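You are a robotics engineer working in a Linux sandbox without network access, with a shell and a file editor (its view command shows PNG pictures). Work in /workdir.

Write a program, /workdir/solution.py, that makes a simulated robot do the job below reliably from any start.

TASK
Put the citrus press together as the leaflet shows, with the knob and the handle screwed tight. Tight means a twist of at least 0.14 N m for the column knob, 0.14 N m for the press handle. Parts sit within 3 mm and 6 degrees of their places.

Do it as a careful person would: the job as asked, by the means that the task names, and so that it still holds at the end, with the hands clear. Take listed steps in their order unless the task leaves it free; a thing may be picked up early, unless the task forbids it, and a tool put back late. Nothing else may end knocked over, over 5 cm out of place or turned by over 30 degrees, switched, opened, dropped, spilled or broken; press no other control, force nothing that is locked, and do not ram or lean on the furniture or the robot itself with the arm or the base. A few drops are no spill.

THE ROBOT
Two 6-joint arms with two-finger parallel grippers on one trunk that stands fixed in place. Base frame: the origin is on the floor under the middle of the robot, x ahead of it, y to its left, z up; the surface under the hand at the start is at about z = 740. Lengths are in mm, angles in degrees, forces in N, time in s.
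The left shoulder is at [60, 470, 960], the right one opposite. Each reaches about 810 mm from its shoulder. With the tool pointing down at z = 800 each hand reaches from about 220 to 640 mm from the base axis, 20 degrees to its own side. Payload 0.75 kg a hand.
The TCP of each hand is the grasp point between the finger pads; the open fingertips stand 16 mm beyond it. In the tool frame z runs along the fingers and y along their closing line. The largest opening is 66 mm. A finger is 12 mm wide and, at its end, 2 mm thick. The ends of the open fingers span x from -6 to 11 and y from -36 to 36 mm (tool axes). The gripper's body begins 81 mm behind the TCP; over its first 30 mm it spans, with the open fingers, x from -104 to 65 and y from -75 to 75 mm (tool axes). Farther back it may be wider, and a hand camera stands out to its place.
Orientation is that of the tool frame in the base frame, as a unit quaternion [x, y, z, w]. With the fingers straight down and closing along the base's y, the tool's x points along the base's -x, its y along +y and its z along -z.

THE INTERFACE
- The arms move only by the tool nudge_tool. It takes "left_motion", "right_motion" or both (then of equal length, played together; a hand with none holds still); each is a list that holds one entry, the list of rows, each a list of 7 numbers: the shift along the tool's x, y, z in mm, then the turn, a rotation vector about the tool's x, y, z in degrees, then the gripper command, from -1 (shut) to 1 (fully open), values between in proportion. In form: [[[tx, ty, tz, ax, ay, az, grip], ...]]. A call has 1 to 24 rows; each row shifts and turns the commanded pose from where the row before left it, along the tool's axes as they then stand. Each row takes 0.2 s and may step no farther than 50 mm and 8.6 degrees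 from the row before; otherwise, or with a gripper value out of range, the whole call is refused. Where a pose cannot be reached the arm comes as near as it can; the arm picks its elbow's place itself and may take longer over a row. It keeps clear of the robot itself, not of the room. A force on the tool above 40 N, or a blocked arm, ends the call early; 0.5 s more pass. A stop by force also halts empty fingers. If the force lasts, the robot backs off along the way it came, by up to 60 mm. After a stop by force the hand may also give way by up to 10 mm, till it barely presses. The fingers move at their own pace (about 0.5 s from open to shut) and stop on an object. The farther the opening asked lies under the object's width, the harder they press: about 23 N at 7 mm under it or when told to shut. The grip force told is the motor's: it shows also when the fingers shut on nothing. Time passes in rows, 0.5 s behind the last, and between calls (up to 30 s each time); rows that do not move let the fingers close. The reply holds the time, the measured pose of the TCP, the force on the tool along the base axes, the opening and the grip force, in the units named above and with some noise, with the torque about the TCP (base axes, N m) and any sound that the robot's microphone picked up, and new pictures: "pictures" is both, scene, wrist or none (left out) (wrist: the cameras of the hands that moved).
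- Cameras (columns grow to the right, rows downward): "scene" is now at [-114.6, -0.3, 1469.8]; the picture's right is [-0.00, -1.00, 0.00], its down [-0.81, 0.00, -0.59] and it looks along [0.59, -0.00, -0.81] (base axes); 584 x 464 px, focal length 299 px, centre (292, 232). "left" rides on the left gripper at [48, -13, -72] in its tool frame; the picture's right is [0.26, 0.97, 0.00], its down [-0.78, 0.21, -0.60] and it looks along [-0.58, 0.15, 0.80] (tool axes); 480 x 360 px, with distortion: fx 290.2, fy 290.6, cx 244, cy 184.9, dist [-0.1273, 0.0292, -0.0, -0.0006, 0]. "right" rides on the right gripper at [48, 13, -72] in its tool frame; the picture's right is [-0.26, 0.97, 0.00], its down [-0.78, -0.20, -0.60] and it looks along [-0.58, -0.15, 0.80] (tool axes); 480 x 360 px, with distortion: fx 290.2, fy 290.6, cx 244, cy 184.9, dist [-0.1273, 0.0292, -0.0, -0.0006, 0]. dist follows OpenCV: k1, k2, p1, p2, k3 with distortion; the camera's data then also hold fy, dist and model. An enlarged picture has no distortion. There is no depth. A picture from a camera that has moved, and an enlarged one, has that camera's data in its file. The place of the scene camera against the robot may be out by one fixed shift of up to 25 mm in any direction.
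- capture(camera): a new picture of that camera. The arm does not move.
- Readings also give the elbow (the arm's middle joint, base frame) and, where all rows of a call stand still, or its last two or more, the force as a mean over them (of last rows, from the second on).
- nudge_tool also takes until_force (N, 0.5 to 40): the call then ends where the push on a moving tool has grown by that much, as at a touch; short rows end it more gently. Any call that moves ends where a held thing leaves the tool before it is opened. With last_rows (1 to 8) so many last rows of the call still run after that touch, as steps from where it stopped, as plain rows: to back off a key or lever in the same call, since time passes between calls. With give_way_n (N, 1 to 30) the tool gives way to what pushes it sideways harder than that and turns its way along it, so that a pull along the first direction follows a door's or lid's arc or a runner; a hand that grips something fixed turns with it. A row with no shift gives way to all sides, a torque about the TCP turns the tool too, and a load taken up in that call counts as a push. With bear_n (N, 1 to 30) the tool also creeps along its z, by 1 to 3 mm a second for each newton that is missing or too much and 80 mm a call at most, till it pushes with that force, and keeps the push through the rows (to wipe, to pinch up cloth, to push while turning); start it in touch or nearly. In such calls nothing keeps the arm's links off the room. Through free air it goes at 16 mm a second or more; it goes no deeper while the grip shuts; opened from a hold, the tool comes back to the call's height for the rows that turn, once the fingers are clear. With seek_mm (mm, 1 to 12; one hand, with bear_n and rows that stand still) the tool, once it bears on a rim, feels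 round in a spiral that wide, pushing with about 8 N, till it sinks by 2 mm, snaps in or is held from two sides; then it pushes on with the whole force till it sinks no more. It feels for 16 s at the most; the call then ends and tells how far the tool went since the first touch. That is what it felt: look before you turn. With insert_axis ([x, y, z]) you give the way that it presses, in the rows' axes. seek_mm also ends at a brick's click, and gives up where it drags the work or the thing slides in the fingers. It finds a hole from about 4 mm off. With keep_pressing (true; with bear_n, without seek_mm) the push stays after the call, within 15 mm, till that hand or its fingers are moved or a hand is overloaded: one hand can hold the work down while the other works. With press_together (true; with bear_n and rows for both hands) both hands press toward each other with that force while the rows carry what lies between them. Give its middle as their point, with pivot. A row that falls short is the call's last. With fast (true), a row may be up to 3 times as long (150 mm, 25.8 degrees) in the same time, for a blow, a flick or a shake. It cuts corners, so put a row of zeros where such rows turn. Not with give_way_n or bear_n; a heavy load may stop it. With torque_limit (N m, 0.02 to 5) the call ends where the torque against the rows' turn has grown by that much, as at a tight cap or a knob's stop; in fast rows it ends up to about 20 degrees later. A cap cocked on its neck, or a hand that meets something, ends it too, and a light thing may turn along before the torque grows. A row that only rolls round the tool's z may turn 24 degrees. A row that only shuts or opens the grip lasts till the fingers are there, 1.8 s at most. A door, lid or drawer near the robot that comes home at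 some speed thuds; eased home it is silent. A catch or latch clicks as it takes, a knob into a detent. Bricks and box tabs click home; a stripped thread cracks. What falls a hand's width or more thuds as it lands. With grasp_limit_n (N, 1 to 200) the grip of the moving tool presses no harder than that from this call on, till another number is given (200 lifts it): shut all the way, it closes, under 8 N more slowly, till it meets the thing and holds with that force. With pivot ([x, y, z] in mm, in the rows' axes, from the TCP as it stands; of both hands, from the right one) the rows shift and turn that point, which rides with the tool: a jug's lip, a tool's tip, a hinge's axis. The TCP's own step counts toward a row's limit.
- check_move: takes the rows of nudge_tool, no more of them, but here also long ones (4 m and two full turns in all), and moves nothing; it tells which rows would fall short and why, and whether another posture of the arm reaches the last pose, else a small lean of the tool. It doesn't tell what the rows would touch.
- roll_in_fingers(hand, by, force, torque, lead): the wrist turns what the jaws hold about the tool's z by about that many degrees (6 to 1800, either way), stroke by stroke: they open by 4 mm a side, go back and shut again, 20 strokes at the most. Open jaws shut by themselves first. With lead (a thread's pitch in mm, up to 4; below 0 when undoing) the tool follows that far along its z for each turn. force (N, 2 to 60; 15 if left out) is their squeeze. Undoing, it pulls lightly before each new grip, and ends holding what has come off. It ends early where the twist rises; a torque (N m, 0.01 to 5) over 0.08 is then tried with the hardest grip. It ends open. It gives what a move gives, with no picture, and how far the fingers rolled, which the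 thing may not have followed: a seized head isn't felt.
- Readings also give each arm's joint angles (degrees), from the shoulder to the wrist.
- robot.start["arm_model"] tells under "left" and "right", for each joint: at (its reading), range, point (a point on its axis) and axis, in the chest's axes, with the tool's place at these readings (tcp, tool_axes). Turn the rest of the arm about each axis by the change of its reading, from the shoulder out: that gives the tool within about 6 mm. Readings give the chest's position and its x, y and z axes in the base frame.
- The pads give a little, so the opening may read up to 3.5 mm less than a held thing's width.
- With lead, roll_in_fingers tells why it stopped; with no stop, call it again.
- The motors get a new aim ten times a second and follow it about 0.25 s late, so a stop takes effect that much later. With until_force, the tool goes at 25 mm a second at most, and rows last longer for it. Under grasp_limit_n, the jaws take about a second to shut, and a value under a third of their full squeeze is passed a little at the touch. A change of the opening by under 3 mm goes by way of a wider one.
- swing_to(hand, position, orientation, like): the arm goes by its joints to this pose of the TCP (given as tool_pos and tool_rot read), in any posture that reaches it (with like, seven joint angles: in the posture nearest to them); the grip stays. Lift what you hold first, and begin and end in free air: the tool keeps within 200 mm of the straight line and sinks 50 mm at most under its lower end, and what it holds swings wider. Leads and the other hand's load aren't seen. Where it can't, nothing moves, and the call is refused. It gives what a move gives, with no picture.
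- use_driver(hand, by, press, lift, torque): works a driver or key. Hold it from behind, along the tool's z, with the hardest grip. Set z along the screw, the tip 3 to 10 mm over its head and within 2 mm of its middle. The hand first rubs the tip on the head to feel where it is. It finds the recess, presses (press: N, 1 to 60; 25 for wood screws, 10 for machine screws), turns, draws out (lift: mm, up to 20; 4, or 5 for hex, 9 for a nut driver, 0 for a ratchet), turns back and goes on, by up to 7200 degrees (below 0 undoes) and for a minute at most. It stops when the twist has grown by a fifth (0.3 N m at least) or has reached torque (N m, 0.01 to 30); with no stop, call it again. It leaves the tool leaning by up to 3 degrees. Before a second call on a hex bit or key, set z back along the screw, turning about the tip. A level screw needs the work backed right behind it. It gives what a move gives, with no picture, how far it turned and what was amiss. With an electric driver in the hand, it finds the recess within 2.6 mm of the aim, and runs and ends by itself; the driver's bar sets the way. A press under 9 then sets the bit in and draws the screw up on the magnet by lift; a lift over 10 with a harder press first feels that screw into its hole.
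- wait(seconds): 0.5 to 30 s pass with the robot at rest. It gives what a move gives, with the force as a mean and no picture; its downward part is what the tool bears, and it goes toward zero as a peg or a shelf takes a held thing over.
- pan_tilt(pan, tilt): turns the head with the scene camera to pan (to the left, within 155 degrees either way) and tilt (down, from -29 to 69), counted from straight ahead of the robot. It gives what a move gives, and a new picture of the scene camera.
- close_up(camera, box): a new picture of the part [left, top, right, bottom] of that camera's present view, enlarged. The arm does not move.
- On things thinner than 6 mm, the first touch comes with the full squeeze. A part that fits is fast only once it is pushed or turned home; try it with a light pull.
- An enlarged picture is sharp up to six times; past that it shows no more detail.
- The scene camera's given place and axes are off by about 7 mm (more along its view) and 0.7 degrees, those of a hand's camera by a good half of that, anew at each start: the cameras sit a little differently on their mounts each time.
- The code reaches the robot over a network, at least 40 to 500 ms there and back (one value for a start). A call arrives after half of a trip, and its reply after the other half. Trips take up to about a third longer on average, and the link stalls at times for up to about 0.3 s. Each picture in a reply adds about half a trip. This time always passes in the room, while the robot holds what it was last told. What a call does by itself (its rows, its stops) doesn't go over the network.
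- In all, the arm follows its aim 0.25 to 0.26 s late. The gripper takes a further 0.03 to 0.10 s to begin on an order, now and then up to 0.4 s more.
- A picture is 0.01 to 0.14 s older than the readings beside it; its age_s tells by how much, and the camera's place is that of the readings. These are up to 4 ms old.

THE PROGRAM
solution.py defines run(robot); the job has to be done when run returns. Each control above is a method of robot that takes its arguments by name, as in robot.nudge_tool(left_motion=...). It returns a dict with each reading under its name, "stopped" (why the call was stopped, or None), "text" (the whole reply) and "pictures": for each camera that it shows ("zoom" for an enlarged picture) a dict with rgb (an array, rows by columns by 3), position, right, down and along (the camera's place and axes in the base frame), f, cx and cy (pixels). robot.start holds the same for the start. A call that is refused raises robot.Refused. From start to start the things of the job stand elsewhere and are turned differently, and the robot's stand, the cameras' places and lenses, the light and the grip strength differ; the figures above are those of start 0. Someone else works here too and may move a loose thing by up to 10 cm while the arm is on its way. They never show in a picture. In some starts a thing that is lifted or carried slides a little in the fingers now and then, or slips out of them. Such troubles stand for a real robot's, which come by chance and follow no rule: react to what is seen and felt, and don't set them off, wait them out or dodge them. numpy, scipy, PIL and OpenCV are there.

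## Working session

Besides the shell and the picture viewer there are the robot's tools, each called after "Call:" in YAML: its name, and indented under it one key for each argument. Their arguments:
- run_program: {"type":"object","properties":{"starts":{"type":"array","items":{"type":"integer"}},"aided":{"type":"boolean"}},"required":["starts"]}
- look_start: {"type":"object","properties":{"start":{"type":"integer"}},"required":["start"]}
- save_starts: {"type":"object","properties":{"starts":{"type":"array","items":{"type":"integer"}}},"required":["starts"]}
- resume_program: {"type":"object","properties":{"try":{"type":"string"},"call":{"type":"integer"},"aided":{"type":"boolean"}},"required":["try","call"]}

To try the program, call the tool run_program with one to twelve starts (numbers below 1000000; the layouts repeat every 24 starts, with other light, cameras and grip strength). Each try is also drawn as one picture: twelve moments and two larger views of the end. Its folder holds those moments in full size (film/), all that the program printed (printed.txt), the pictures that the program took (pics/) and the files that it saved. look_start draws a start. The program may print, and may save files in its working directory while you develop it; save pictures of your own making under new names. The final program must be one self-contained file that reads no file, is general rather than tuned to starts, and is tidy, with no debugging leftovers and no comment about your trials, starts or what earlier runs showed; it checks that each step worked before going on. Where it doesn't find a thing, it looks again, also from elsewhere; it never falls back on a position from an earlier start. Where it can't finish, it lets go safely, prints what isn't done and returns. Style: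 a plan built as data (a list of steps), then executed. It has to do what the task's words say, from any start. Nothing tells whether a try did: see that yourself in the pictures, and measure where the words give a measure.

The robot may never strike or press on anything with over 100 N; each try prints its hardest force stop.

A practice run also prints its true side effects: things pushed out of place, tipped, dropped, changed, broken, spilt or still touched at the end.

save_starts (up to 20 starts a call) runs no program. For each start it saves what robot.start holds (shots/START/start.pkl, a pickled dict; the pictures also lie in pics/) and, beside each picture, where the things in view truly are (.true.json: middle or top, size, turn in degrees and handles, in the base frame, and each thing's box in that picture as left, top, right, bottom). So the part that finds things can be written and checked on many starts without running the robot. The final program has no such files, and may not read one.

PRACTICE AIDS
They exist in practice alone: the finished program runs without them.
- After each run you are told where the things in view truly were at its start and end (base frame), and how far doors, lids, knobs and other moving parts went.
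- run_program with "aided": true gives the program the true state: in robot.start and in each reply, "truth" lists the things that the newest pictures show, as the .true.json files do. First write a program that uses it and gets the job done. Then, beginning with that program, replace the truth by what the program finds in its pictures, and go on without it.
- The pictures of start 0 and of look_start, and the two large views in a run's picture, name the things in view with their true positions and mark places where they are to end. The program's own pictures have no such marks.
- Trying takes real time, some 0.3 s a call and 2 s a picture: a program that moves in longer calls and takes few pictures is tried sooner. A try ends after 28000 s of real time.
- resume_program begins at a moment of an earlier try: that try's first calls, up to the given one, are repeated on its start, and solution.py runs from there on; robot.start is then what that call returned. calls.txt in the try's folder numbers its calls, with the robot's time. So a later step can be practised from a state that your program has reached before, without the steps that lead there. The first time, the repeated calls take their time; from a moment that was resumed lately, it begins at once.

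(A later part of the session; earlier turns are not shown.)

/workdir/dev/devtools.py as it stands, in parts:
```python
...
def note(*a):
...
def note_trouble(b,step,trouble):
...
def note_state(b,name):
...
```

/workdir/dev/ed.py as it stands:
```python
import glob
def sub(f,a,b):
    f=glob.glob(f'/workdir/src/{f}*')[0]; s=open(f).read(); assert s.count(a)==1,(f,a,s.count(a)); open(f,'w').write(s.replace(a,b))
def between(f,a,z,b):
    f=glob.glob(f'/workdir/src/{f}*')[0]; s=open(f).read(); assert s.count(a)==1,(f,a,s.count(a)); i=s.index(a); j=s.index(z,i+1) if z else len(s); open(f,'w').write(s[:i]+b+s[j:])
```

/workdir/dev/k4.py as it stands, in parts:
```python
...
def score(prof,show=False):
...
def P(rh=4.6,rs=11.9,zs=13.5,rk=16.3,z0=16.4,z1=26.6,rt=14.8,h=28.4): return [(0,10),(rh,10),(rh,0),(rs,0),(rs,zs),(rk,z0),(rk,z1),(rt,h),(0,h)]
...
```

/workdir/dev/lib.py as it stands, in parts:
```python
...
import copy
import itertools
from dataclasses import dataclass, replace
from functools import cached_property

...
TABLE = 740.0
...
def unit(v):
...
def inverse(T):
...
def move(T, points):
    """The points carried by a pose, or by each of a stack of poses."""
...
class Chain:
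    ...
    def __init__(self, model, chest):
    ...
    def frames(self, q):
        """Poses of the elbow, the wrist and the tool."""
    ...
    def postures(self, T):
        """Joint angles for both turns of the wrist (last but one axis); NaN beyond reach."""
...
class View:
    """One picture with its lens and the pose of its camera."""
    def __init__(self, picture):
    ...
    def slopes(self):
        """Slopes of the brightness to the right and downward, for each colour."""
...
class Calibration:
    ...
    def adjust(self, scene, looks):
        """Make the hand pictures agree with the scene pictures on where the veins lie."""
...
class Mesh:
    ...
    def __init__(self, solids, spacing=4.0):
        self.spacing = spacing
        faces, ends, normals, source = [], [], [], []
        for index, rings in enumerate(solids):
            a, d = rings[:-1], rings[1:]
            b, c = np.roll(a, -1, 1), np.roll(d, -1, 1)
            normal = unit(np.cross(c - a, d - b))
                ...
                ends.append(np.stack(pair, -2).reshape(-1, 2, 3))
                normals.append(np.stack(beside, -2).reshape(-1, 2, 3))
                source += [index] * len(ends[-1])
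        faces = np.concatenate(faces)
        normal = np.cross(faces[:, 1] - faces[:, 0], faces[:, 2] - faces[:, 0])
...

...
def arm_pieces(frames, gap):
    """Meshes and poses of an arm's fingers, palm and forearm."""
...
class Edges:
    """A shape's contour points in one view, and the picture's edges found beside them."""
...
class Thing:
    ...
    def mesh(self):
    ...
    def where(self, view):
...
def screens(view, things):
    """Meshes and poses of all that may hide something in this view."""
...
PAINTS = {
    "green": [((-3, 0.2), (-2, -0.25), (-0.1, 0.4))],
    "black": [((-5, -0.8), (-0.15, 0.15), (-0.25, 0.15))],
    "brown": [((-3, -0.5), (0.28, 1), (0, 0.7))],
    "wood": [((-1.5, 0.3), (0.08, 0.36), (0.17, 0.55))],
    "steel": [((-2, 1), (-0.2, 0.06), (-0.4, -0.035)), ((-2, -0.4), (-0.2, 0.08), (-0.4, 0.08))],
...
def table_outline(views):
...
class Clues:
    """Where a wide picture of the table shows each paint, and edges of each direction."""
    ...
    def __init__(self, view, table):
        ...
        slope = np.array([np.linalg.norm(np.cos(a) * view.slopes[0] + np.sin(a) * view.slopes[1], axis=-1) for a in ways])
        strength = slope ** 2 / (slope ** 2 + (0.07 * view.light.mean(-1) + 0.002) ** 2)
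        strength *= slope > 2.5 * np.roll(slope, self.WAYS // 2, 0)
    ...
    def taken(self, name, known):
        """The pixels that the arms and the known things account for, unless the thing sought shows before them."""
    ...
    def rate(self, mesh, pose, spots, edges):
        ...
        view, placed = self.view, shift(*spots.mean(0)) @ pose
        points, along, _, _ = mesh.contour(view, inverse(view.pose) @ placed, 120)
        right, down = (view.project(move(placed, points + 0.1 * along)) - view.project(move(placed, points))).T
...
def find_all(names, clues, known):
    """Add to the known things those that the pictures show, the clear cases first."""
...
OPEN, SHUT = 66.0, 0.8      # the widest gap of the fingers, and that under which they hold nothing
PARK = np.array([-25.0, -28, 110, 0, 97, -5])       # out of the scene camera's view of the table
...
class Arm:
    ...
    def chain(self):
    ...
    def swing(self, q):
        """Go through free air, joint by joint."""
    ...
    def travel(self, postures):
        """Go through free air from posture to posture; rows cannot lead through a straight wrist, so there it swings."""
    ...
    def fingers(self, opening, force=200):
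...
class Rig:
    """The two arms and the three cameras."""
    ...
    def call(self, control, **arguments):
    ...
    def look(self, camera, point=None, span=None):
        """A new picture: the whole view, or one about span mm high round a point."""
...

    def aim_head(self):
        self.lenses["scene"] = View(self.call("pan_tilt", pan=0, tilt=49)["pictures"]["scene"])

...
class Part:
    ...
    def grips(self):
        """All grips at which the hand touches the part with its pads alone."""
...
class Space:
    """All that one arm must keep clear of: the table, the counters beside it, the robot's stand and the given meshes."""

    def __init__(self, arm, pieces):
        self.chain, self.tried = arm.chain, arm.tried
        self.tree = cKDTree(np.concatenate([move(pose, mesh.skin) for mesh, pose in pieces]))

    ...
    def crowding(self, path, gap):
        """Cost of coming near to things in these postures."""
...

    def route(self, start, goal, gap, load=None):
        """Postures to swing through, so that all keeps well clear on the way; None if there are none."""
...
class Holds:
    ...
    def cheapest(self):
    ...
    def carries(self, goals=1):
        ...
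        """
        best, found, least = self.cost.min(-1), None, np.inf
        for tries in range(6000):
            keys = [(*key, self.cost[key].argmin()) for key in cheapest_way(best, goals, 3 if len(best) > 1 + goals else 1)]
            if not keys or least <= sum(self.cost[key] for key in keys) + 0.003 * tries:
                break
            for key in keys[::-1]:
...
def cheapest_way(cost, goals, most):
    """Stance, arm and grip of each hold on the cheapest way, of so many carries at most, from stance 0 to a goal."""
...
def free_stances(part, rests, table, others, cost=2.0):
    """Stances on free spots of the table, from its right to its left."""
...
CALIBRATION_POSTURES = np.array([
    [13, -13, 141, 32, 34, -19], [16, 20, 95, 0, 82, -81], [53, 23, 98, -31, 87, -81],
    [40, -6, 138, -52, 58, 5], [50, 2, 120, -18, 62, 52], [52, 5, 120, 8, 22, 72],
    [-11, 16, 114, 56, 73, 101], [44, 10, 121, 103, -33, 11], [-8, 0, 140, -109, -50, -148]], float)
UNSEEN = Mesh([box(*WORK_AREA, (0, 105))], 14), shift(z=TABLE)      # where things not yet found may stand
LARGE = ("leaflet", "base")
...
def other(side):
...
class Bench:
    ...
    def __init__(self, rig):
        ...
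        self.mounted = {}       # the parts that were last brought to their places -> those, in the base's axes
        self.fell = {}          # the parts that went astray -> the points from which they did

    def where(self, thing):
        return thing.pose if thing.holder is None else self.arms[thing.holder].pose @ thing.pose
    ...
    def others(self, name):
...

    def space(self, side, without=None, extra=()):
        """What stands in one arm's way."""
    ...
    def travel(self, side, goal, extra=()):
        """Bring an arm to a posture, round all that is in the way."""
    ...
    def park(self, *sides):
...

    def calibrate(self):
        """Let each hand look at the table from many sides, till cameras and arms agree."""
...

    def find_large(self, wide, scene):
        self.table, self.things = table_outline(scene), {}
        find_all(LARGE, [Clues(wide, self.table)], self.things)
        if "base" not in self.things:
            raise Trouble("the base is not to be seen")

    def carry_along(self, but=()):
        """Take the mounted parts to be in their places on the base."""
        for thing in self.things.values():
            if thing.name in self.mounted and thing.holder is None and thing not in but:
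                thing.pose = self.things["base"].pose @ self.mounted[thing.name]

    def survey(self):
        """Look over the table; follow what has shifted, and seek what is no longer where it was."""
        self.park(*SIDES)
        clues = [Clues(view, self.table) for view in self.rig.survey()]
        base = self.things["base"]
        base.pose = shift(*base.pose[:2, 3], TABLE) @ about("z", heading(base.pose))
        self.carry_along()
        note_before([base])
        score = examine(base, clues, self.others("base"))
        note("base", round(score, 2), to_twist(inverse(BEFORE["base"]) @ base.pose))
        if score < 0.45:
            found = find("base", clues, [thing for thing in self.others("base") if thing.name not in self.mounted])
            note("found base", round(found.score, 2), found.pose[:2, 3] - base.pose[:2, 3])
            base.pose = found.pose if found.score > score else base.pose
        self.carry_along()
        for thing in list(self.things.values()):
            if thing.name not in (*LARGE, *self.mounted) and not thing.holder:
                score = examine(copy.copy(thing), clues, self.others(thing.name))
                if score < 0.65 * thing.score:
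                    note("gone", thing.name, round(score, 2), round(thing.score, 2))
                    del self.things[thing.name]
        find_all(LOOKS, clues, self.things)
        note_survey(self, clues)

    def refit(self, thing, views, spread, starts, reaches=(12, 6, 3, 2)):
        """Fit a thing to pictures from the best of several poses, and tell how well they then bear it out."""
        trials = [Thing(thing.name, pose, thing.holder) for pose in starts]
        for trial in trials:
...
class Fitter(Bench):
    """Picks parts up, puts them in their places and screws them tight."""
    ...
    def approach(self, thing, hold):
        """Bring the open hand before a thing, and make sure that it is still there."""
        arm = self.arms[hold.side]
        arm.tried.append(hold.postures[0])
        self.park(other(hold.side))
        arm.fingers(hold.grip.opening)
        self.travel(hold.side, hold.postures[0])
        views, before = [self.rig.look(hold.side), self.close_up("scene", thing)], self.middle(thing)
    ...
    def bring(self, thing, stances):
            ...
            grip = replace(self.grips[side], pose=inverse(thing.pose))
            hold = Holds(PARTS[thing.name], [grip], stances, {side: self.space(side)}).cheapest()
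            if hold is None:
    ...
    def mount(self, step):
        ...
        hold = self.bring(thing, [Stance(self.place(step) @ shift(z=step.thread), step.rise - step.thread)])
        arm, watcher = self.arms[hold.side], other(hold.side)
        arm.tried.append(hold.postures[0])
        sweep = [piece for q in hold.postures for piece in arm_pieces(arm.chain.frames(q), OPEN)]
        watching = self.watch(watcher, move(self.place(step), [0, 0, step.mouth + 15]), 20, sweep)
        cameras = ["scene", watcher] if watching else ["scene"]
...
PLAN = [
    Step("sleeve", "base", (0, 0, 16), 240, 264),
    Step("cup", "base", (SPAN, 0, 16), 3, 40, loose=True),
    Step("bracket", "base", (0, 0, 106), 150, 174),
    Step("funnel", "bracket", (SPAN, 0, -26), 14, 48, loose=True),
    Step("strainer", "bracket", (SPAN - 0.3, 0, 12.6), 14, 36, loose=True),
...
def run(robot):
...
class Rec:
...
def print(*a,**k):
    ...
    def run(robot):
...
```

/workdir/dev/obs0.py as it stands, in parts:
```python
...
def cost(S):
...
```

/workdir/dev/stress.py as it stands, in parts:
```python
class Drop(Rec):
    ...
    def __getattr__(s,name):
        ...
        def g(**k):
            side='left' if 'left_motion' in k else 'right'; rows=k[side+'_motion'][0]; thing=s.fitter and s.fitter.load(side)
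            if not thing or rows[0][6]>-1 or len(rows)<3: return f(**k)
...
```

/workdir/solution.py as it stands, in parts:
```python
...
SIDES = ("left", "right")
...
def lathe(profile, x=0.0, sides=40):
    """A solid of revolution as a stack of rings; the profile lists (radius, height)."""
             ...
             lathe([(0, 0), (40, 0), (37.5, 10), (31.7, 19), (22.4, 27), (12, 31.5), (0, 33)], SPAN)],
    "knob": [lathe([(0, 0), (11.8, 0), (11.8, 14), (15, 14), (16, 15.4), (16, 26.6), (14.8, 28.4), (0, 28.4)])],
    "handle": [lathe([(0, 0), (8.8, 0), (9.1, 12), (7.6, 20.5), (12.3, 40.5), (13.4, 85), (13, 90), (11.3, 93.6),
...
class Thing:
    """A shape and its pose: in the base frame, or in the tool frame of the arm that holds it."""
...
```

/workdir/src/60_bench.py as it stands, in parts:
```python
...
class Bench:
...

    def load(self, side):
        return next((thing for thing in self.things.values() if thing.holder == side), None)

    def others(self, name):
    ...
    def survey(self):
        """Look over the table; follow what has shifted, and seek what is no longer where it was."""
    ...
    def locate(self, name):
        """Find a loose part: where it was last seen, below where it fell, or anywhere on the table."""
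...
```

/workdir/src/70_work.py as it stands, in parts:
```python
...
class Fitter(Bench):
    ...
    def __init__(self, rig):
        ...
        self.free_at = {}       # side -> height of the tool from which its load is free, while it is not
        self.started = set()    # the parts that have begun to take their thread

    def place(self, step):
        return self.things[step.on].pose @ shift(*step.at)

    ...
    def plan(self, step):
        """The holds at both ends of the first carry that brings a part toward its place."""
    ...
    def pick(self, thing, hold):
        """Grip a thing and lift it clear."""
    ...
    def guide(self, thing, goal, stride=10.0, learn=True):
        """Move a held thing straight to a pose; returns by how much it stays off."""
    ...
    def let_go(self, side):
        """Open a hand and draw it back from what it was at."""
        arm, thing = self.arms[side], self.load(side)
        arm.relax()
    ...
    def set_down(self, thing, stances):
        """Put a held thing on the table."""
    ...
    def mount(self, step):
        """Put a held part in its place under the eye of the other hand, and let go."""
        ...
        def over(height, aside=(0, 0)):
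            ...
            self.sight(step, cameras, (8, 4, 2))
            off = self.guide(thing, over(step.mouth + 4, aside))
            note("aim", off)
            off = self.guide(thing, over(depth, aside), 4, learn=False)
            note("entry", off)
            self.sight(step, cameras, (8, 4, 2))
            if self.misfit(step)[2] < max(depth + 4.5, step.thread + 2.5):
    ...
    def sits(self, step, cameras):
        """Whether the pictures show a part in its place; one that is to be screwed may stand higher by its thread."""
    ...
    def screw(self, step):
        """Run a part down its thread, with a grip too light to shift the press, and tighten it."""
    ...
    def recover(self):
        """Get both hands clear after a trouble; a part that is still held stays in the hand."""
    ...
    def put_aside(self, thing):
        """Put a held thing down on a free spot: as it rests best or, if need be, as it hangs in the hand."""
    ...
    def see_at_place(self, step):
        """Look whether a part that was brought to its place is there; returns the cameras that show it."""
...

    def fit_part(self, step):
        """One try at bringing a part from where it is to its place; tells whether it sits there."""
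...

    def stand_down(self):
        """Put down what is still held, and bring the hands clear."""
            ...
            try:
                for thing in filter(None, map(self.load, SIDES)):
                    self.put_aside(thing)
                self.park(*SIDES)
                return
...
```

View /workdir/tmp/a.png

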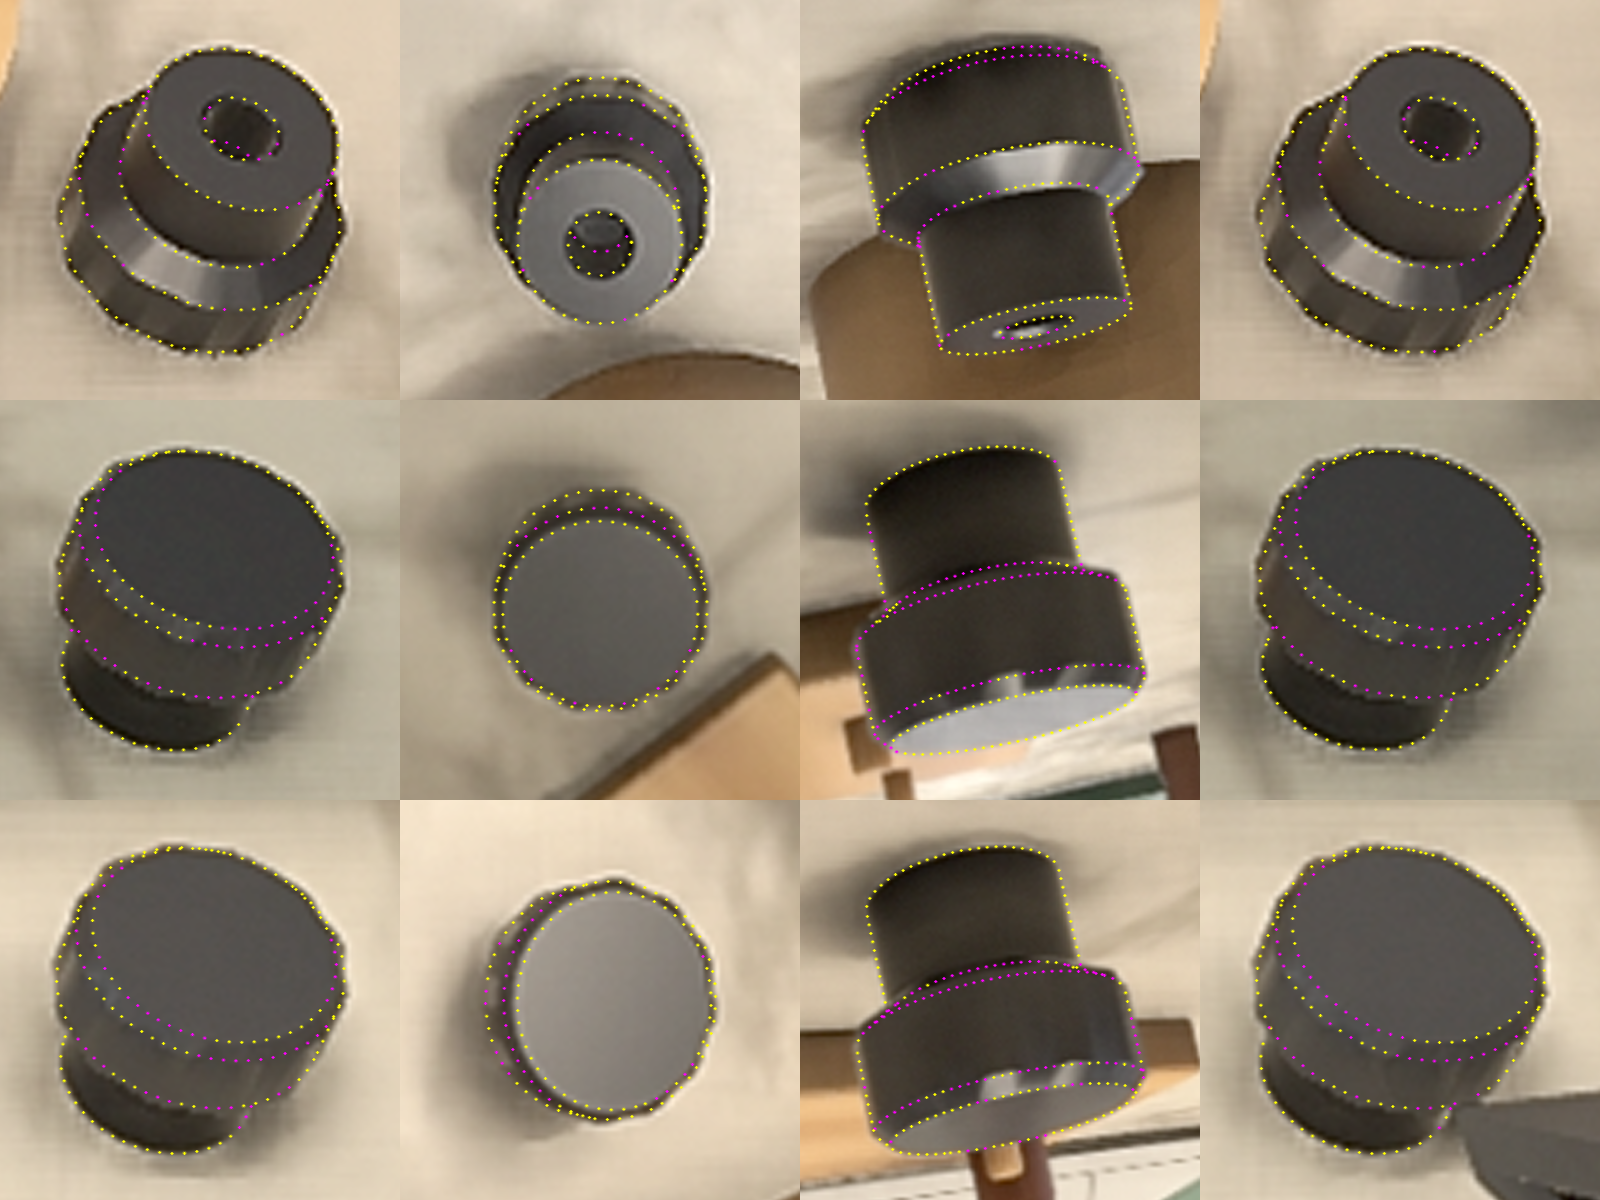

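```bash
cd /workdir/dev; cat > k5.py <<'E'
from k4 import *
for k in (dict(z0=15.8,z1=26.2),dict(z0=15.8,z1=26.2,rk=16.5,rt=15,h=28.6),dict(z0=15.6,z1=26.4,rk=16.5,rt=15,h=28.8),dict(z0=15.8,z1=26.4,rk=16.3,rt=14.9,h=28.6,rs=11.8),dict(z0=15.6,zs=13.8,z1=26.4,rk=16.5,rt=15,h=28.6,rs=11.8),dict(z0=16,zs=13.8,z1=26.6,rk=16.5,rt=15,h=28.8,rs=11.8)): print(k,end=' '); score(P(**k))
E
python3 k5.py | sed 's/\[(0, .*//'
```

```text
{'z0': 15.8, 'z1': 26.2} 
   true [71 64 70 68 68 64 70 58 69 59 66 61 67 59 66 51 60 64] 0.642 margin [20 26 39 44 40 40 42 35 41 42 40 41 45 31 37 27 41 46] 0.377
{'z0': 15.8, 'z1': 26.2, 'rk': 16.5, 'rt': 15, 'h': 28.6} 
   true [73 66 76 71 76 70 74 60 74 59 73 67 71 64 73 56 68 68] 0.689 margin [24 30 45 48 47 45 44 37 44 42 46 47 51 36 44 30 41 49] 0.417
{'z0': 15.6, 'z1': 26.4, 'rk': 16.5, 'rt': 15, 'h': 28.8} 
   true [73 65 78 70 76 68 75 58 75 57 76 68 72 64 74 56 68 70] 0.690 margin [26 32 47 47 48 45 45 34 46 39 49 48 50 36 45 29 43 52] 0.424
{'z0': 15.8, 'z1': 26.4, 'rk': 16.3, 'rt': 14.9, 'h': 28.6, 'rs': 11.8} 
   true [68 65 72 69 70 67 72 59 72 58 66 63 67 63 69 52 64 66] 0.657 margin [18 29 42 45 42 43 45 35 46 40 39 44 47 35 42 27 38 46] 0.391
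{'z0': 15.6, 'zs': 13.8, 'z1': 26.4, 'rk': 16.5, 'rt': 15, 'h': 28.6, 'rs': 11.8} 
   true [72 64 78 72 76 72 74 63 76 58 73 67 70 64 73 57 68 71] 0.693 margin [24 30 47 48 50 48 44 39 48 40 49 47 49 36 43 32 48 51] 0.429
{'z0': 16, 'zs': 13.8, 'z1': 26.6, 'rk': 16.5, 'rt': 15, 'h': 28.8, 'rs': 11.8} 
   true [72 66 77 72 76 71 74 60 76 58 73 70 70 65 73 58 68 71] 0.694 margin [24 30 45 49 51 46 45 38 47 42 46 49 50 37 45 31 46 51] 0.429
```

```bash
cd /workdir; cp -r src tmp/bak/src_033; cd dev; cat > e1.py <<'E'
from ed import *
sub('35','''    "knob": [lathe([(0, 0), (11.8, 0), (11.8, 14), (15, 14), (16, 15.4), (16, 26.6), (14.8, 28.4), (0, 28.4)])],''',
'''    "knob": [lathe([(0, 10), (4.6, 10), (4.6, 0), (11.8, 0), (11.8, 13.8), (16.5, 15.8), (16.5, 26.5), (15, 28.7),
                    (0, 28.7)])],''')
sub('70','''        self.started = set()    # the parts that have begun to take their thread
''','''        self.started = set()    # the parts that have begun to take their thread
        self.done = set()       # the parts that were last seen to be as the leaflet has them
        self.exposed = None     # the step of the loose part that lies on top
''')
sub('70','''            off = self.guide(thing, over(step.mouth + 4, aside))
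            note("aim", off)
            off = self.guide(thing, over(depth, aside), 4, learn=False)
            note("entry", off)
''','''            _ = self.guide(thing, over(step.mouth + 4, aside))
            note("aim", _)
            _ = self.guide(thing, over(depth, aside), 4, learn=False)
            note("entry", _)
''')
between('70','    def fit_part(self, step):','    def stand_down','''    def mend_below(self, name):
        """Where a part has fallen near the loose one that lies on top, see to it that this still sits."""
        step = self.exposed
        if step and name in self.fell and np.hypot(*(self.fell[name] - self.place(step)[:3, 3])[:2]) < 170:
            self.exposed = None
            self.done.remove(step.part)
            self.do(step, 5)
            self.locate(name)

    def fit_part(self, step):
        """One try at bringing a part from where it is to its place; tells whether it sits there."""
        if not self.held():
            if step.part in self.mounted:
                self.things.setdefault(step.part, Thing(step.part, self.place(step)))
            self.survey()
            if step.part not in self.mounted:
                self.locate(step.part)
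                self.mend_below(step.part)
            elif self.sits(step, self.see_at_place(step)) or step.part in self.started:
                return True
            take, halfway = self.plan(step)
            self.pick(self.things[step.part], take)
            if halfway:
                self.set_down(self.things[step.part], [halfway])
                return False
        return self.sits(step, self.mount(step))

    def do(self, step, tries=12):
        """Carry out one step, trying again after each trouble; tells whether it worked.

        A part that has stayed in the hand through two troubles is put down and gripped anew.
        """
        troubles = 0
        for _ in range(tries):
            try:
                if troubles > 1:
                    troubles = 0
                    self.put_aside(self.held())
                if self.fit_part(step):
                    note_state(self, step.part + "_on")
                    if step.twist:
                        self.screw(step)
                        note_state(self, step.part + "_tight")
                    self.done.add(step.part)
                    self.exposed = step if step.loose else self.exposed
                    return True
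            except (Trouble, ValueError) as trouble:
                print(f"With the {step.part}: {trouble}.")
                note_trouble(self, step, trouble)
                self.recover()
                troubles = troubles + 1 if self.held() else 0
        self.stand_down()
        return False

''')
sub('70','''                for thing in filter(None, map(self.load, SIDES)):
                    self.put_aside(thing)
''','''                if self.held():
                    self.put_aside(self.held())
''')
sub('60','''    def load(self, side):
        return next((thing for thing in self.things.values() if thing.holder == side), None)
''','''    def held(self, *sides):
        """The thing in the given hand, or in either."""
        return next((thing for thing in self.things.values() if thing.holder in (sides or SIDES)), None)
''')
E
python3 e1.py; cd ..; sed -i 's/self\.load(side)/self.held(side)/g' src/60_bench.py src/70_work.py; sed -i 's/s\.fitter\.load(side)/s.fitter.held(side)/' dev/stress.py; grep -n "\.load\b" src/*.py dev/stress.py dev/devtools.py dev/full.py; grep -n "tried" src/*.py; cat dev/full.py; python3 dev/lint.py solution.py | head -60
```

```text
dev/devtools.py:79:    d=pickle.load(open(state,'rb')); START.extend([d['start'],d['lens']]); first=robot.start; robot.start=d['start']; CALLS[0]=d['n']
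src/45_find.py:197:    tried = [Thing(name, None)]
src/45_find.py:200:        tried.append(Thing(name, pose))
src/45_find.py:201:        tried[-1].score = examine(tried[-1], sources, known)
src/45_find.py:207:        if max(thing.score for thing in tried) > 0.7:
src/45_find.py:213:    return max(tried, key=lambda thing: thing.score)
src/50_rig.py:30:        self.tried = []                     # postures from which the hand has gone for the present part
src/55_plan.py:35:ROUND = 24      # a round part is tried in so many turns
src/55_plan.py:138:        self.chain, self.tried = arm.chain, arm.tried
src/55_plan.py:160:        """Cost of postures like those from which the hand has tried before."""
src/55_plan.py:161:        return sum(np.abs(q - tried).max(-1) < 15 for tried in self.tried)
src/70_work.py:60:        arm.tried.append(hold.postures[0])
src/70_work.py:221:        arm.tried.append(hold.postures[0])
src/70_work.py:248:        arm.tried.pop()
_run=run
@guarded
def run(robot):
    START.append(robot.start); _run(robot)
unused local patch in adjust
unused local search in adjust
unused local tolerance in adjust
unused local table in adjust
unused local good in adjust
unused local x in lathe
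unused local a in lathe
unused local outline in slab
unused local centre in slab
unused local height in slab
unused local sections in finger
unused local k in finger
unused local gap in arm_pieces
unused local reach in find_edges
unused local step in spots
unused local traits in __init__
unused local rest in find
unused local gap in finger_points
unused local part in free
unused local at in tools
unused local rests in free_stances
unused local cost in free_stances
unused local fitness in free_stances
unused local name in others
unused local point in sight
unused local span in sight
unused local arm in screw
unused local b in note_fit
unused local v in note_fit
unused local clues in note_survey
unused local b in note_trouble
unused local first in restore
unused global SHEETS
unused global finger
unused global from_truth
unused global resume
unused global sheet
unused global truth
stored, never read outline
long 708 124
long 823 127
long 826 122
long 882 133
long 942 122
long 1083 121
long 1304 121
long 1428 124
long 1446 124
long 1480 130
long 1498 138
long 1777 126
long 2194 127
long 2196 158
long 2219 286
long 2231 137
long 2234 177
long 2237 147
long 2244 195
long 2245 125
long 2247 165
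```

```bash
cd /workdir; cat src/10_chain.py src/20_view.py; awk 'length>120 {print FILENAME": "FNR": "$0}' src/*.py; grep -n "outline" src/30_shape.py src/40_fit.py src/45_find.py; grep -n "\.source" src/*.py
```

```text
# ---------------------------------------------------------------- kinematics

JOINTS = [0, 1, 3, 4, 5, 6]     # the third of the seven angles in a reading is no joint


class Chain:
    """Waist, shoulder, elbow and a three-joint wrist, measured off the robot's arm model."""

    def __init__(self, model, chest):
        points = np.array(model["point"])
        self.limits = np.array(model["range"])[JOINTS]
        self.root = shift(*(points[1] + np.round(chest)))
        self.sign = np.sign(model["axis"][0][2])
        upper = points[3] - points[1]
        self.upper = np.linalg.norm(upper)
        self.bend = angle_between(upper, np.array([0, 0, 1.0])) * np.sign(upper[0]) - model["at"][1]
        self.fore = np.linalg.norm(points[5] - points[3])
        self.hand = np.linalg.norm(model["tcp"] - points[5])

    def frames(self, q):
        """Poses of the elbow, the wrist and the tool."""
        q = np.moveaxis(np.asarray(q, float), -1, 0)
        elbow = (self.root @ about("z", self.sign * q[0]) @ about("y", q[1] + self.bend)
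                 @ shift(z=self.upper) @ about("y", q[2] - self.bend - 90))
        wrist = elbow @ shift(self.fore) @ about("x", self.sign * q[3])
        tool = (wrist @ about("y", q[4]) @ about("x", self.sign * q[5])
                @ shift(self.hand) @ about("y", 90))
        return elbow, wrist, tool

    def tool(self, q):
        return self.frames(q)[2]

    def postures(self, T):
        """Joint angles for both turns of the wrist (last but one axis); NaN beyond reach."""
        T = inverse(self.root) @ T
        wrist = T[..., :3, 3] - self.hand * T[..., :3, 2]
        d = np.linalg.norm(wrist, axis=-1)
        a, b = self.upper, self.fore
        with np.errstate(invalid="ignore"):
            at_shoulder = np.degrees(np.arccos((a * a + d * d - b * b) / (2 * a * d)))
            at_wrist = np.degrees(np.arccos((b * b + d * d - a * a) / (2 * b * d)))
        azimuth = np.degrees(np.arctan2(wrist[..., 1], wrist[..., 0]))
        rise = np.degrees(np.arcsin(wrist[..., 2] / d))
        shoulder = 90 - rise - at_shoulder - self.bend
        pitch = at_wrist - rise
        M = about("y", -pitch) @ about("z", -azimuth) @ T @ about("y", -90)
        found = []
        for s in (1, -1):
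            hand = np.degrees([self.sign * np.arctan2(s * M[..., 1, 0], -s * M[..., 2, 0]),
                               s * np.arccos(np.clip(M[..., 0, 0], -1, 1)),
                               self.sign * np.arctan2(s * M[..., 0, 1], s * M[..., 0, 2])])
            found.append(np.stack([self.sign * azimuth, shoulder, pitch - shoulder + 90, *hand], -1))
        return np.stack(found, -2)

    def solve(self, T, near):
        """The posture for this tool pose that lies nearest to the given one."""
        near = np.asarray(near, float)[..., None, :]
        q = near + wrap(self.postures(T) - near)
        pick = np.nan_to_num(np.abs(q - near).sum(-1)).argmin(-1)
        return np.take_along_axis(q, pick[..., None, None], -2)[..., 0, :]

    def jacobian(self, q):
        """Shift and turn of the tool, in its own axes, for each degree of each joint."""
        return to_twist(inverse(self.tool(q)) @ self.tool(q + 0.01 * np.eye(6))).T / 0.01


# ---------------------------------------------------------------- pictures

class View:
    """One picture with its lens and the pose of its camera."""

    def __init__(self, picture):
        self.rgb = picture["rgb"]
        self.size = np.array(self.rgb.shape[1::-1])
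        self.told = from_axes([picture[k] for k in ("right", "down", "along")], picture["position"])
        self.pose = self.told
        self.focal = np.array([picture["f"], picture.get("fy", picture["f"])])
        self.centre = np.array([picture["cx"], picture["cy"]]) - 0.5
        self.dist = np.array(picture.get("dist", np.zeros(5)), float)
        self.side = None        # the hand that carries the camera, if any
        self.hands = {}         # side -> (joint readings, finger gap) when it was taken
        self.frames = {}        # side -> poses of the elbow, the wrist and the tool then

    @property
    def eye(self):
        return self.pose[:3, 3]

    @cached_property
    def light(self):
        """The picture with its gamma undone, so that a blurred edge stays in its place."""
        return blur((self.rgb / 255.0) ** 2.2, 0.7)

    @cached_property
    def slopes(self):
        """Slopes of the brightness to the right and downward, for each colour."""
        return [cv2.Sobel(self.light, -1, *order, scale=1 / 8) for order in ((1, 0), (0, 1))]

    def pixels(self, local):
        """Pixels of points given in the camera's own axes."""
        depth = np.maximum(local[..., 2], 1e-3)
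        x, y = local[..., 0] / depth, local[..., 1] / depth
        if self.dist.any():
            k1, k2, p1, p2, _ = self.dist
            r2 = np.minimum(x * x + y * y, 2.0)
            gain = 1 + k1 * r2 + k2 * r2 * r2 + 2 * (p1 * y + p2 * x)
            x, y = gain * x + p2 * r2, gain * y + p1 * r2
        return np.stack([x, y], -1) * self.focal + self.centre

    def project(self, points):
        return self.pixels((np.asarray(points, float) - self.eye) @ self.pose[:3, :3])

    def inside(self, pixels, border=2):
        within = (pixels >= border) & (pixels < self.size - 1 - border)
        return within[..., 0] & within[..., 1]

    def sample(self, image, pixels):
        pixels = np.asarray(pixels, np.float32)
        return cv2.remap(image, pixels[..., 0], pixels[..., 1], cv2.INTER_LINEAR,
                         borderMode=cv2.BORDER_REPLICATE)

    def on_level(self, pixel, z):
        """The point at height z that an undistorted picture shows at this pixel."""
        return meet_level(self.pose, np.append((pixel - self.centre) / self.focal, 1), z)


def meet_level(camera, rays, z):
    """Where rays, given in a camera's axes, meet the level z."""
    d = rays @ camera[:3, :3].T
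    return camera[:3, 3] + d * (z - camera[2, 3]) / d[..., 2:]


def log_colour(rgb):
    return np.log(rgb.astype(np.float32) + 6)


def chroma(colour):
    return colour[..., :2] - colour[..., 1:]


def blur(image, sigma):
    return cv2.GaussianBlur(np.asarray(image, np.float32), (0, 0), sigma)


# ---------------------------------------------------------------- calibration

WORK_AREA = ((190, 790), (-600, 690))       # x and y range that the arms can serve


class TableMap:
    """The veins of the table top as the scene camera sees them, laid out flat."""

    def __init__(self, views, step):
        self.step, self.camera = step, views[0].pose
        x, y = np.meshgrid(*[np.arange(*span, step) for span in WORK_AREA], indexing="ij")
        self.grid = np.stack([x, y, np.full(x.shape, TABLE)], -1)
        colour, seen = np.zeros(self.grid.shape, np.float32), np.zeros(x.shape, bool)
        for view in views:
            flat, shown = self.flatten(view)
            both = shown & seen
            if both.any():
                flat += np.median(colour[both] - flat[both], axis=0)
            colour[shown & ~seen] = flat[shown & ~seen]
            seen |= shown
        self.veins, self.bare = self.find_veins(colour, seen, seen)

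    def flatten(self, view):
        local = (self.grid - view.eye) @ view.pose[:3, :3]
        pixels = view.pixels(local)
        shown = view.inside(pixels) & (local[..., 2] > 30)
        if view.side:
            shown &= np.linalg.norm(local, axis=-1) < min(600, 3.5 * (view.eye[2] - TABLE))
        return view.sample(blur(log_colour(view.rgb), self.step / 3), pixels), shown

    def find_veins(self, colour, shown, likely):
        """Fine contrast of the cells that have the table's colour, and which cells those are."""
        light = colour.mean(-1)
        top = colour[likely & (light >= np.percentile(light[likely], 55))]
        top = np.median(top, axis=0)
        bare = shown & (np.abs(chroma(colour - top)).max(-1) < 0.12) & (light > top.mean() - 0.6)
        bare = cv2.erode(bare.astype(np.uint8), np.ones((int(8 / self.step),) * 2)).astype(np.float32)
        fine, broad = (blur(light * bare, s / self.step) / (blur(bare, s / self.step) + 1e-6)
                       for s in (self.step, 7.5))
        return np.clip((fine - broad) * bare, -0.08, 0.08), bare

    def match(self, view, patch, search, tolerance):
        """Rays of a hand picture and of the scene camera to the same veins, with their weights."""
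        colour, shown = self.flatten(view)
        likely = shown & (self.bare > 0)
        if likely.sum() < 400:
            return None
        veins, bare = self.find_veins(colour, shown, likely)
        half, reach = int(patch / 2 / self.step), int(search / self.step)
        marks, masks = (sliding_window_view(image, (2 * half + 1,) * 2)[::half, ::half] for image in (veins, bare))
        rich = (masks.mean((2, 3)) > 0.6) & (marks.std((2, 3)) > 0.004)
        if rich.sum() < 10:
            return None
        marks, masks = marks[rich][:, ::-1, ::-1], masks[rich][:, ::-1, ::-1]
        near = sliding_window_view(np.pad(self.veins, reach), (2 * (half + reach) + 1,) * 2)[::half, ::half][rich]
        power = fftconvolve(near * near, masks, "valid", (1, 2)).clip(0) + 1e-3
        likes = fftconvolve(near, marks, "valid", (1, 2)) / np.sqrt(power * (marks ** 2).sum((1, 2), keepdims=True))
        found = []
        for like, here in zip(likes, self.grid[tuple(half * (np.argwhere(rich).T + 1))]):
            a, b = np.unravel_index(like.argmax(), like.shape)
            if like[a, b] < 0.6 or min(a, b) == 0 or max(a, b) == 2 * reach:
                continue
            w = like[a - 1:a + 2, b - 1:b + 2]
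            mixed = (w[0, 2] + w[2, 0] - w[0, 0] - w[2, 2]) / 4
            sharp = np.array([[2 * w[1, 1] - w[0, 1] - w[2, 1], mixed], [mixed, 2 * w[1, 1] - w[1, 0] - w[1, 2]]])
            if np.linalg.eigvalsh(sharp)[0] > 0.01:
                peak = np.linalg.solve(sharp, [w[2, 1] - w[0, 1], w[1, 2] - w[1, 0]]) / 2 + [a, b] - reach
                weight = np.linalg.cholesky(sharp / (1.1 - like[a, b])).T / self.step
                found.append((here, here + [*peak * self.step, 0], weight))
        if len(found) < 10:
            return None
        here, there, weight = map(np.array, zip(*found))
        _, agree = cv2.findHomography(here[:, :2], there[:, :2], cv2.RANSAC, tolerance)
        agree = agree.ravel() > 0
        if agree.sum() < 10:
            return None
        return move(inverse(view.pose), here[agree]), move(inverse(self.camera), there[agree]), weight[agree]


def robust_step(residuals, x, spread, scale):
    """Solve the linearised problem, with outliers weighted down and x held to zero by its spread."""
    r = residuals(x)
    J = np.array([residuals(x + d) - r for d in 0.01 * np.eye(len(x))]) / 0.01
    prior, step = np.diag((0.5 / spread) ** 2), np.zeros(len(x))
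    for width in np.geomspace(8 * scale, scale, 10):
        weighted = J / (1 + ((r + step @ J) / width) ** 2)
        step = -np.linalg.solve(weighted @ J.T + prior, weighted @ r + prior @ x)
    return x + step


class Calibration:
    """Errors of the scene camera's pose and, for each arm, of its joint readings, its camera and its foot."""

    SPREAD = np.array([20] * 3 + [1] * 3 + 2 * ([2.5] * 6 + [3.5, 3.5, 6] + [0.4] * 3 + [3, 3, 1.5] + [0.3] * 2))

    def __init__(self, start):
        self.told_chains, self.told_mounts = {}, {}
        for side in SIDES:
            model = start["arm_model"][side]
            self.told_chains[side] = Chain(model, start["chest position"])
            tool = from_axes(model["tool_axes"], model["tcp"] + np.round(start["chest position"]))
            self.told_mounts[side] = inverse(tool) @ View(start["pictures"][side]).told
        self.assume(np.zeros(len(self.SPREAD)))

    def assume(self, errors):
        self.errors, self.scene = errors, from_twist(errors[:6])
        self.offsets, self.mounts, self.chains = {}, {}, {}
        for side, own in zip(SIDES, errors[6:].reshape(2, -1)):
            self.offsets[side] = own[:6]
            self.mounts[side] = self.told_mounts[side] @ from_twist(own[6:12])
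            self.chains[side] = copy.copy(self.told_chains[side])
            self.chains[side].root = self.told_chains[side].root @ from_twist([*own[12:], 0])

    def camera(self, view):
        if view.side is None:
            return view.told @ self.scene
        return self.chains[view.side].tool(view.hands[view.side][0] + self.offsets[view.side]) @ self.mounts[view.side]

    def place(self, view):
        """Note in a view where its camera and the arms truly were."""
        view.pose = self.camera(view)
        view.frames = {side: self.chains[side].frames(view.hands[side][0] + self.offsets[side]) for side in SIDES}
        return view

    def adjust(self, scene, looks):
        """Make the hand pictures agree with the scene pictures on where the veins lie."""
        for step, patch, search, tolerance in ((3, 66, 75, 7), (1.5, 42, 12, 3), (1.5, 36, 5, 1.5)):
            for view in scene + looks:
                self.place(view)
            table = TableMap(scene, step)
            pairs = [(view, table.match(view, patch, search, tolerance)) for view in looks]
            pairs = [(view, rays) for view, rays in pairs if rays]

            def gaps(view, rays):
                here = meet_level(self.camera(view), rays[0], TABLE)
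                there = meet_level(self.camera(scene[0]), rays[1], TABLE)
                return np.einsum("nij,nj->ni", rays[2], (here - there)[:, :2])

            def residuals(errors):
                self.assume(errors)
                return np.concatenate([gaps(*pair).ravel() for pair in pairs])

            for scale in (2.0, 0.5, 0.25) if pairs else ():
                self.assume(robust_step(residuals, self.errors, self.SPREAD, scale))
        for view in scene + looks:
            self.place(view)
        good = [view.side for view, rays in pairs if np.median(np.abs(gaps(view, rays))) < 0.3]
        return {side: good.count(side) for side in SIDES}


src/40_fit.py: 112:                 offsets = edges.offsets(move(np.concatenate([[seen], seen @ probes, inverse(probes) @ seen]), edges.points))
src/45_find.py: 101:         self.paints = {name: np.any([((traits > low) & (traits < high)).all(-1) for low, high in np.swapaxes(ranges, 1, 2)], 0)
src/45_find.py: 104:         slope = np.array([np.linalg.norm(np.cos(a) * view.slopes[0] + np.sin(a) * view.slopes[1], axis=-1) for a in ways])
src/45_find.py: 160:             pixels = Edges(self.view, self.view.pose, thing.mesh, thing.pose, screens(self.view, {*known} - {thing}), 0, 9999).pixels
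src/45_find.py: 220:     spots = np.mgrid[-100:101:4, -100:101:4, 20:min(start[2] - TABLE, 300) + 40:40].reshape(3, -1).T + [*start[:2], TABLE]
src/50_rig.py: 111:         """Go through free air from posture to posture; rows cannot lead through a straight wrist, so there it swings."""
src/55_plan.py: 135:     """All that one arm must keep clear of: the table, the counters beside it, the robot's stand and the given meshes."""
src/55_plan.py: 259:             self.cost[key] += space.crowding([path[4], *path], self.grips[k].opening) if np.isfinite(path).all() else np.inf
src/55_plan.py: 277:             keys = [(*key, self.cost[key].argmin()) for key in cheapest_way(best, goals, 3 if len(best) > 1 + goals else 1)]
src/55_plan.py: 311:     room = cKDTree(np.concatenate([move(thing.pose, thing.mesh.skin)[:, :2] for thing in others])).query(spots[:, :2])[0] - radius
src/55_plan.py: 329:             options += [(cost[t, k, w], side, arc, t, k, w, q[t:t + arc // step + 1, k, w]) for t, k, w in np.argwhere(np.isfinite(cost))]
src/70_work.py: 48:             rests, leans = (free_stances(part, ways, self.table, self.others(step.part)) for ways in (part.rests, part.leans))
src/30_shape.py:34:    outline = []
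src/30_shape.py:38:        outline += [centre + radius * np.array([np.cos(t), np.sin(t)]) for t in np.linspace(a, a + 2 * half, 7)]
src/30_shape.py:39:    return capped(np.array([[(x, y, height) for x, y in outline] for height in z]))
src/30_shape.py:111:        """Points on the outline and the sharp edges, with their directions; seen is the pose in the camera's axes."""
src/30_shape.py:114:        outline = facing[:, 0] != facing[:, 1]
src/30_shape.py:115:        index = np.flatnonzero(outline | (self.sharp & facing.all(1)))
src/30_shape.py:127:        return points[shown], unit(along[shown]), self.source[index[shown]], outline[index[shown]]
src/40_fit.py:8:        points, along, source, outline = mesh.contour(view, self.seen, count)
src/40_fit.py:16:        self.source, self.outline = source[shown], outline[shown]
src/45_find.py:43:    """The convex outline of some points, seen from above."""
src/45_find.py:57:def table_outline(views):
src/45_find.py:182:            outline = Outline(move(plate.pose, plate.mesh.hull))
src/45_find.py:183:            if outline.margin(move(pose, mesh.middle)) > 0:
src/45_find.py:186:            if outline.margin(move(raised, mesh.middle)) > -3:
src/30_shape.py:73:        self.ends, self.normals, self.source = ends[real], normals[real], np.array(source)[real]
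src/30_shape.py:127:        return points[shown], unit(along[shown]), self.source[index[shown]], outline[index[shown]]
src/40_fit.py:16:        self.source, self.outline = source[shown], outline[shown]
```

```bash
cd /workdir/dev; cat > e2.py <<'E'
from ed import *
sub('00','import itertools\n','import itertools\nfrom collections import defaultdict\n')
# unused bookkeeping of the meshes
sub('30','faces, ends, normals, source = [], [], [], []\n        for index, rings in enumerate(solids):','faces, ends, normals = [], [], []\n        for rings in solids:')
sub('30','                source += [index] * len(ends[-1])\n','')
sub('30','self.ends, self.normals, self.source = ends[real], normals[real], np.array(source)[real]','self.ends, self.normals = ends[real], normals[real]')
sub('30','''        outline = facing[:, 0] != facing[:, 1]
        index = np.flatnonzero(outline | (self.sharp & facing.all(1)))''','''        index = np.flatnonzero((facing[:, 0] != facing[:, 1]) | (self.sharp & facing.all(1)))''')
sub('30','unit(along[shown]), self.source[index[shown]], outline[index[shown]]','unit(along[shown])')
sub('40','points, along, source, outline = mesh','points, along = mesh')
sub('40','        self.source, self.outline = source[shown], outline[shown]\n','')
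sub('45','points, along, _, _ = mesh','points, along = mesh')
# long lines
sub('40','''                offsets = edges.offsets(move(np.concatenate([[seen], seen @ probes, inverse(probes) @ seen]), edges.points))
''','''                varied = np.concatenate([[seen], seen @ probes, inverse(probes) @ seen])
                offsets = edges.offsets(move(varied, edges.points))
''')
between('45','        self.paints = {name: np.any','        strength = slope','''        self.paints = {
            name: np.any([((traits > low) & (traits < high)).all(-1) for low, high in np.swapaxes(ranges, 1, 2)], 0)
            for name, ranges in PAINTS.items()}
        slope = np.array([np.linalg.norm(np.cos(way) * view.slopes[0] + np.sin(way) * view.slopes[1], axis=-1)
                          for way in np.pi * np.arange(self.WAYS) / self.WAYS])
''')
sub('45','''            pixels = Edges(self.view, self.view.pose, thing.mesh, thing.pose, screens(self.view, {*known} - {thing}), 0, 9999).pixels
''','''            hiding = screens(self.view, {*known} - {thing})
            pixels = Edges(self.view, self.view.pose, thing.mesh, thing.pose, hiding, 0, 9999).pixels
''')
sub('45','''    spots = np.mgrid[-100:101:4, -100:101:4, 20:min(start[2] - TABLE, 300) + 40:40].reshape(3, -1).T + [*start[:2], TABLE]
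''','''    height = min(start[2] - TABLE, 300)
    spots = np.mgrid[-100:101:4, -100:101:4, 20:height + 40:40].reshape(3, -1).T + [*start[:2], TABLE]
''')
sub('50','"""Go through free air from posture to posture; rows cannot lead through a straight wrist, so there it swings."""','"""Go through free air from posture to posture, with a swing where the wrist has to go through straight."""')
sub('55','"""All that one arm must keep clear of: the table, the counters beside it, the robot\'s stand and the given meshes."""','"""What one arm must keep clear of: the table, the counters beside it, the robot\'s stand and the given meshes."""')
sub('55','''            self.cost[key] += space.crowding([path[4], *path], self.grips[k].opening) if np.isfinite(path).all() else np.inf
''','''            reached = np.isfinite(path).all()
            self.cost[key] += space.crowding([path[4], *path], self.grips[k].opening) if reached else np.inf
''')
sub('55','''        best, found, least = self.cost.min(-1), None, np.inf
        for tries in range(6000):
            keys = [(*key, self.cost[key].argmin()) for key in cheapest_way(best, goals, 3 if len(best) > 1 + goals else 1)]
''','''        best, found, least = self.cost.min(-1), None, np.inf
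        most = 3 if len(best) > 1 + goals else 1
        for tries in range(6000):
            keys = [(*key, self.cost[key].argmin()) for key in cheapest_way(best, goals, most)]
''')
sub('55','''    room = cKDTree(np.concatenate([move(thing.pose, thing.mesh.skin)[:, :2] for thing in others])).query(spots[:, :2])[0] - radius
''','''    taken = cKDTree(np.concatenate([move(thing.pose, thing.mesh.skin)[:, :2] for thing in others]))
    room = taken.query(spots[:, :2])[0] - radius
''')
sub('55','''q[t:t + arc // step + 1, k, w]) for t, k, w in np.argwhere(np.isfinite(cost))]''','''q[t:t + arc // step + 1, k, w])
                        for t, k, w in np.argwhere(np.isfinite(cost))]''')
sub('70','''            rests, leans = (free_stances(part, ways, self.table, self.others(step.part)) for ways in (part.rests, part.leans))
''','''            rests, leans = (free_stances(part, ways, self.table, self.others(step.part))
                            for ways in (part.rests, part.leans))
''')
# what has been tried is kept by part
sub('50','        self.tried = []                     # postures from which the hand has gone for the present part\n','')
sub('55','''    def __init__(self, arm, pieces):
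        self.chain, self.tried = arm.chain, arm.tried
''','''    def __init__(self, chain, pieces, tried):
        self.chain, self.tried = chain, tried
''')
sub('60','''        self.fell = {}          # the parts that went astray -> the points from which they did
''','''        self.fell = {}          # the parts that went astray -> the points from which they did
        self.tried = defaultdict(list)      # side and part -> postures from which that hand has gone for it
''')
between('60','    def space(self','    def route','''    def space(self, side, part=None, extra=()):
        """What stands in one arm's way, when it goes for a part or for nothing."""
        arm = self.arms[other(side)]
        pieces = [(thing.mesh, self.where(thing)) for thing in self.others(part) if thing.holder != side]
        pieces += [*arm_pieces(arm.chain.frames(arm.joints), arm.gap), *extra]
        return Space(self.arms[side].chain, pieces, self.tried[side, part])

''')
sub('70','''        arm = self.arms[hold.side]
        arm.tried.append(hold.postures[0])
        self.park(other(hold.side))
        arm.fingers(hold.grip.opening)
''','''        self.tried[hold.side, thing.name].append(hold.postures[0])
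        self.park(other(hold.side))
        self.arms[hold.side].fingers(hold.grip.opening)
''')
sub('70','{side: self.space(side)}).cheapest()','{side: self.space(side, thing.name)}).cheapest()')
sub('70','''        arm.tried.append(hold.postures[0])
        sweep''','''        self.tried[hold.side, step.part].append(hold.postures[0])
        sweep''')
sub('70','        arm.tried.pop()\n','        self.tried[hold.side, step.part].pop()\n')
sub('70','''        arm, watcher = self.arms[hold.side], other(hold.side)
        self.approach(thing, hold)
        sweep = [piece for q in hold.postures[::3] for piece in arm_pieces(arm.chain.frames(q), OPEN)]
''','''        arm, watcher = self.arms[hold.side], other(hold.side)
        self.approach(thing, hold)
        sweep = [piece for q in hold.postures[::3] for piece in arm_pieces(arm.chain.frames(q), OPEN)]
''')
# look again for the base
sub('50','''    def aim_head(self):
        self.lenses["scene"] = View(self.call("pan_tilt", pan=0, tilt=49)["pictures"]["scene"])''','''    def aim_head(self, pan):
        self.lenses["scene"] = View(self.call("pan_tilt", pan=pan, tilt=49)["pictures"]["scene"])''')
between('60','    def calibrate(self):','    def carry_along','''    def find_large(self, wide, scene):
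        """Find the table, the leaflet and the base; tells whether the base is there."""
        self.table, self.things = table_outline(scene), {}
        find_all(LARGE, [Clues(wide, self.table)], self.things)
        return "base" in self.things

    def calibrate(self, wide, scene):
        """Let each hand look at the table from many sides; tells whether cameras and arms then agree."""
        looks = []
        for change in (0, 4, -4):
            for side in SIDES:
                for q in CALIBRATION_POSTURES + change:
                    if min(self.space(side, extra=[UNSEEN]).room(q, OPEN, most=30)) >= 30:
                        self.travel(side, q, [UNSEEN])
                        looks.append(self.rig.look(side))
                self.travel(side, PARK, [UNSEEN])
            good = self.rig.calibration.adjust(scene, looks)
            note("calibration", good, len(looks))
            if min(good.values()) >= 6:
                self.rig.calibration.place(wide)
                return True
        return False

    def get_ready(self):
        """Calibrate and find the base; where that fails, turn the head and begin anew."""
        for pan in (0, 8, -8):
            try:
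                for arm in self.arms.values():
                    arm.swing(PARK)
                self.rig.aim_head(pan)
                views = self.rig.look("scene"), self.rig.survey()
                if self.find_large(*views) and self.calibrate(*views) and self.find_large(*views):
                    return True
                print("The base or the table top could not be made out.")
            except (Trouble, ValueError) as trouble:
                print(f"While getting ready: {trouble}.")
        return False

''')
between('75','def run(robot):',None,'''def run(robot):
    fitter = Fitter(Rig(robot))
    if fitter.get_ready():
        note_state(fitter, "start")
        for step in PLAN:
            if not fitter.do(step):
                break
        fitter.stand_down()
    missing = [step.part for step in PLAN if step.part not in fitter.done]
    print(f"Not done: {', '.join(missing)}." if missing else "The press is put together.")
''')
E
python3 e2.py; cd ..; grep -n "stand_down" src/*.py
```

```text
src/70_work.py:414:        self.stand_down()
src/70_work.py:417:    def stand_down(self):
src/75_job.py:39:        fitter.stand_down()
```

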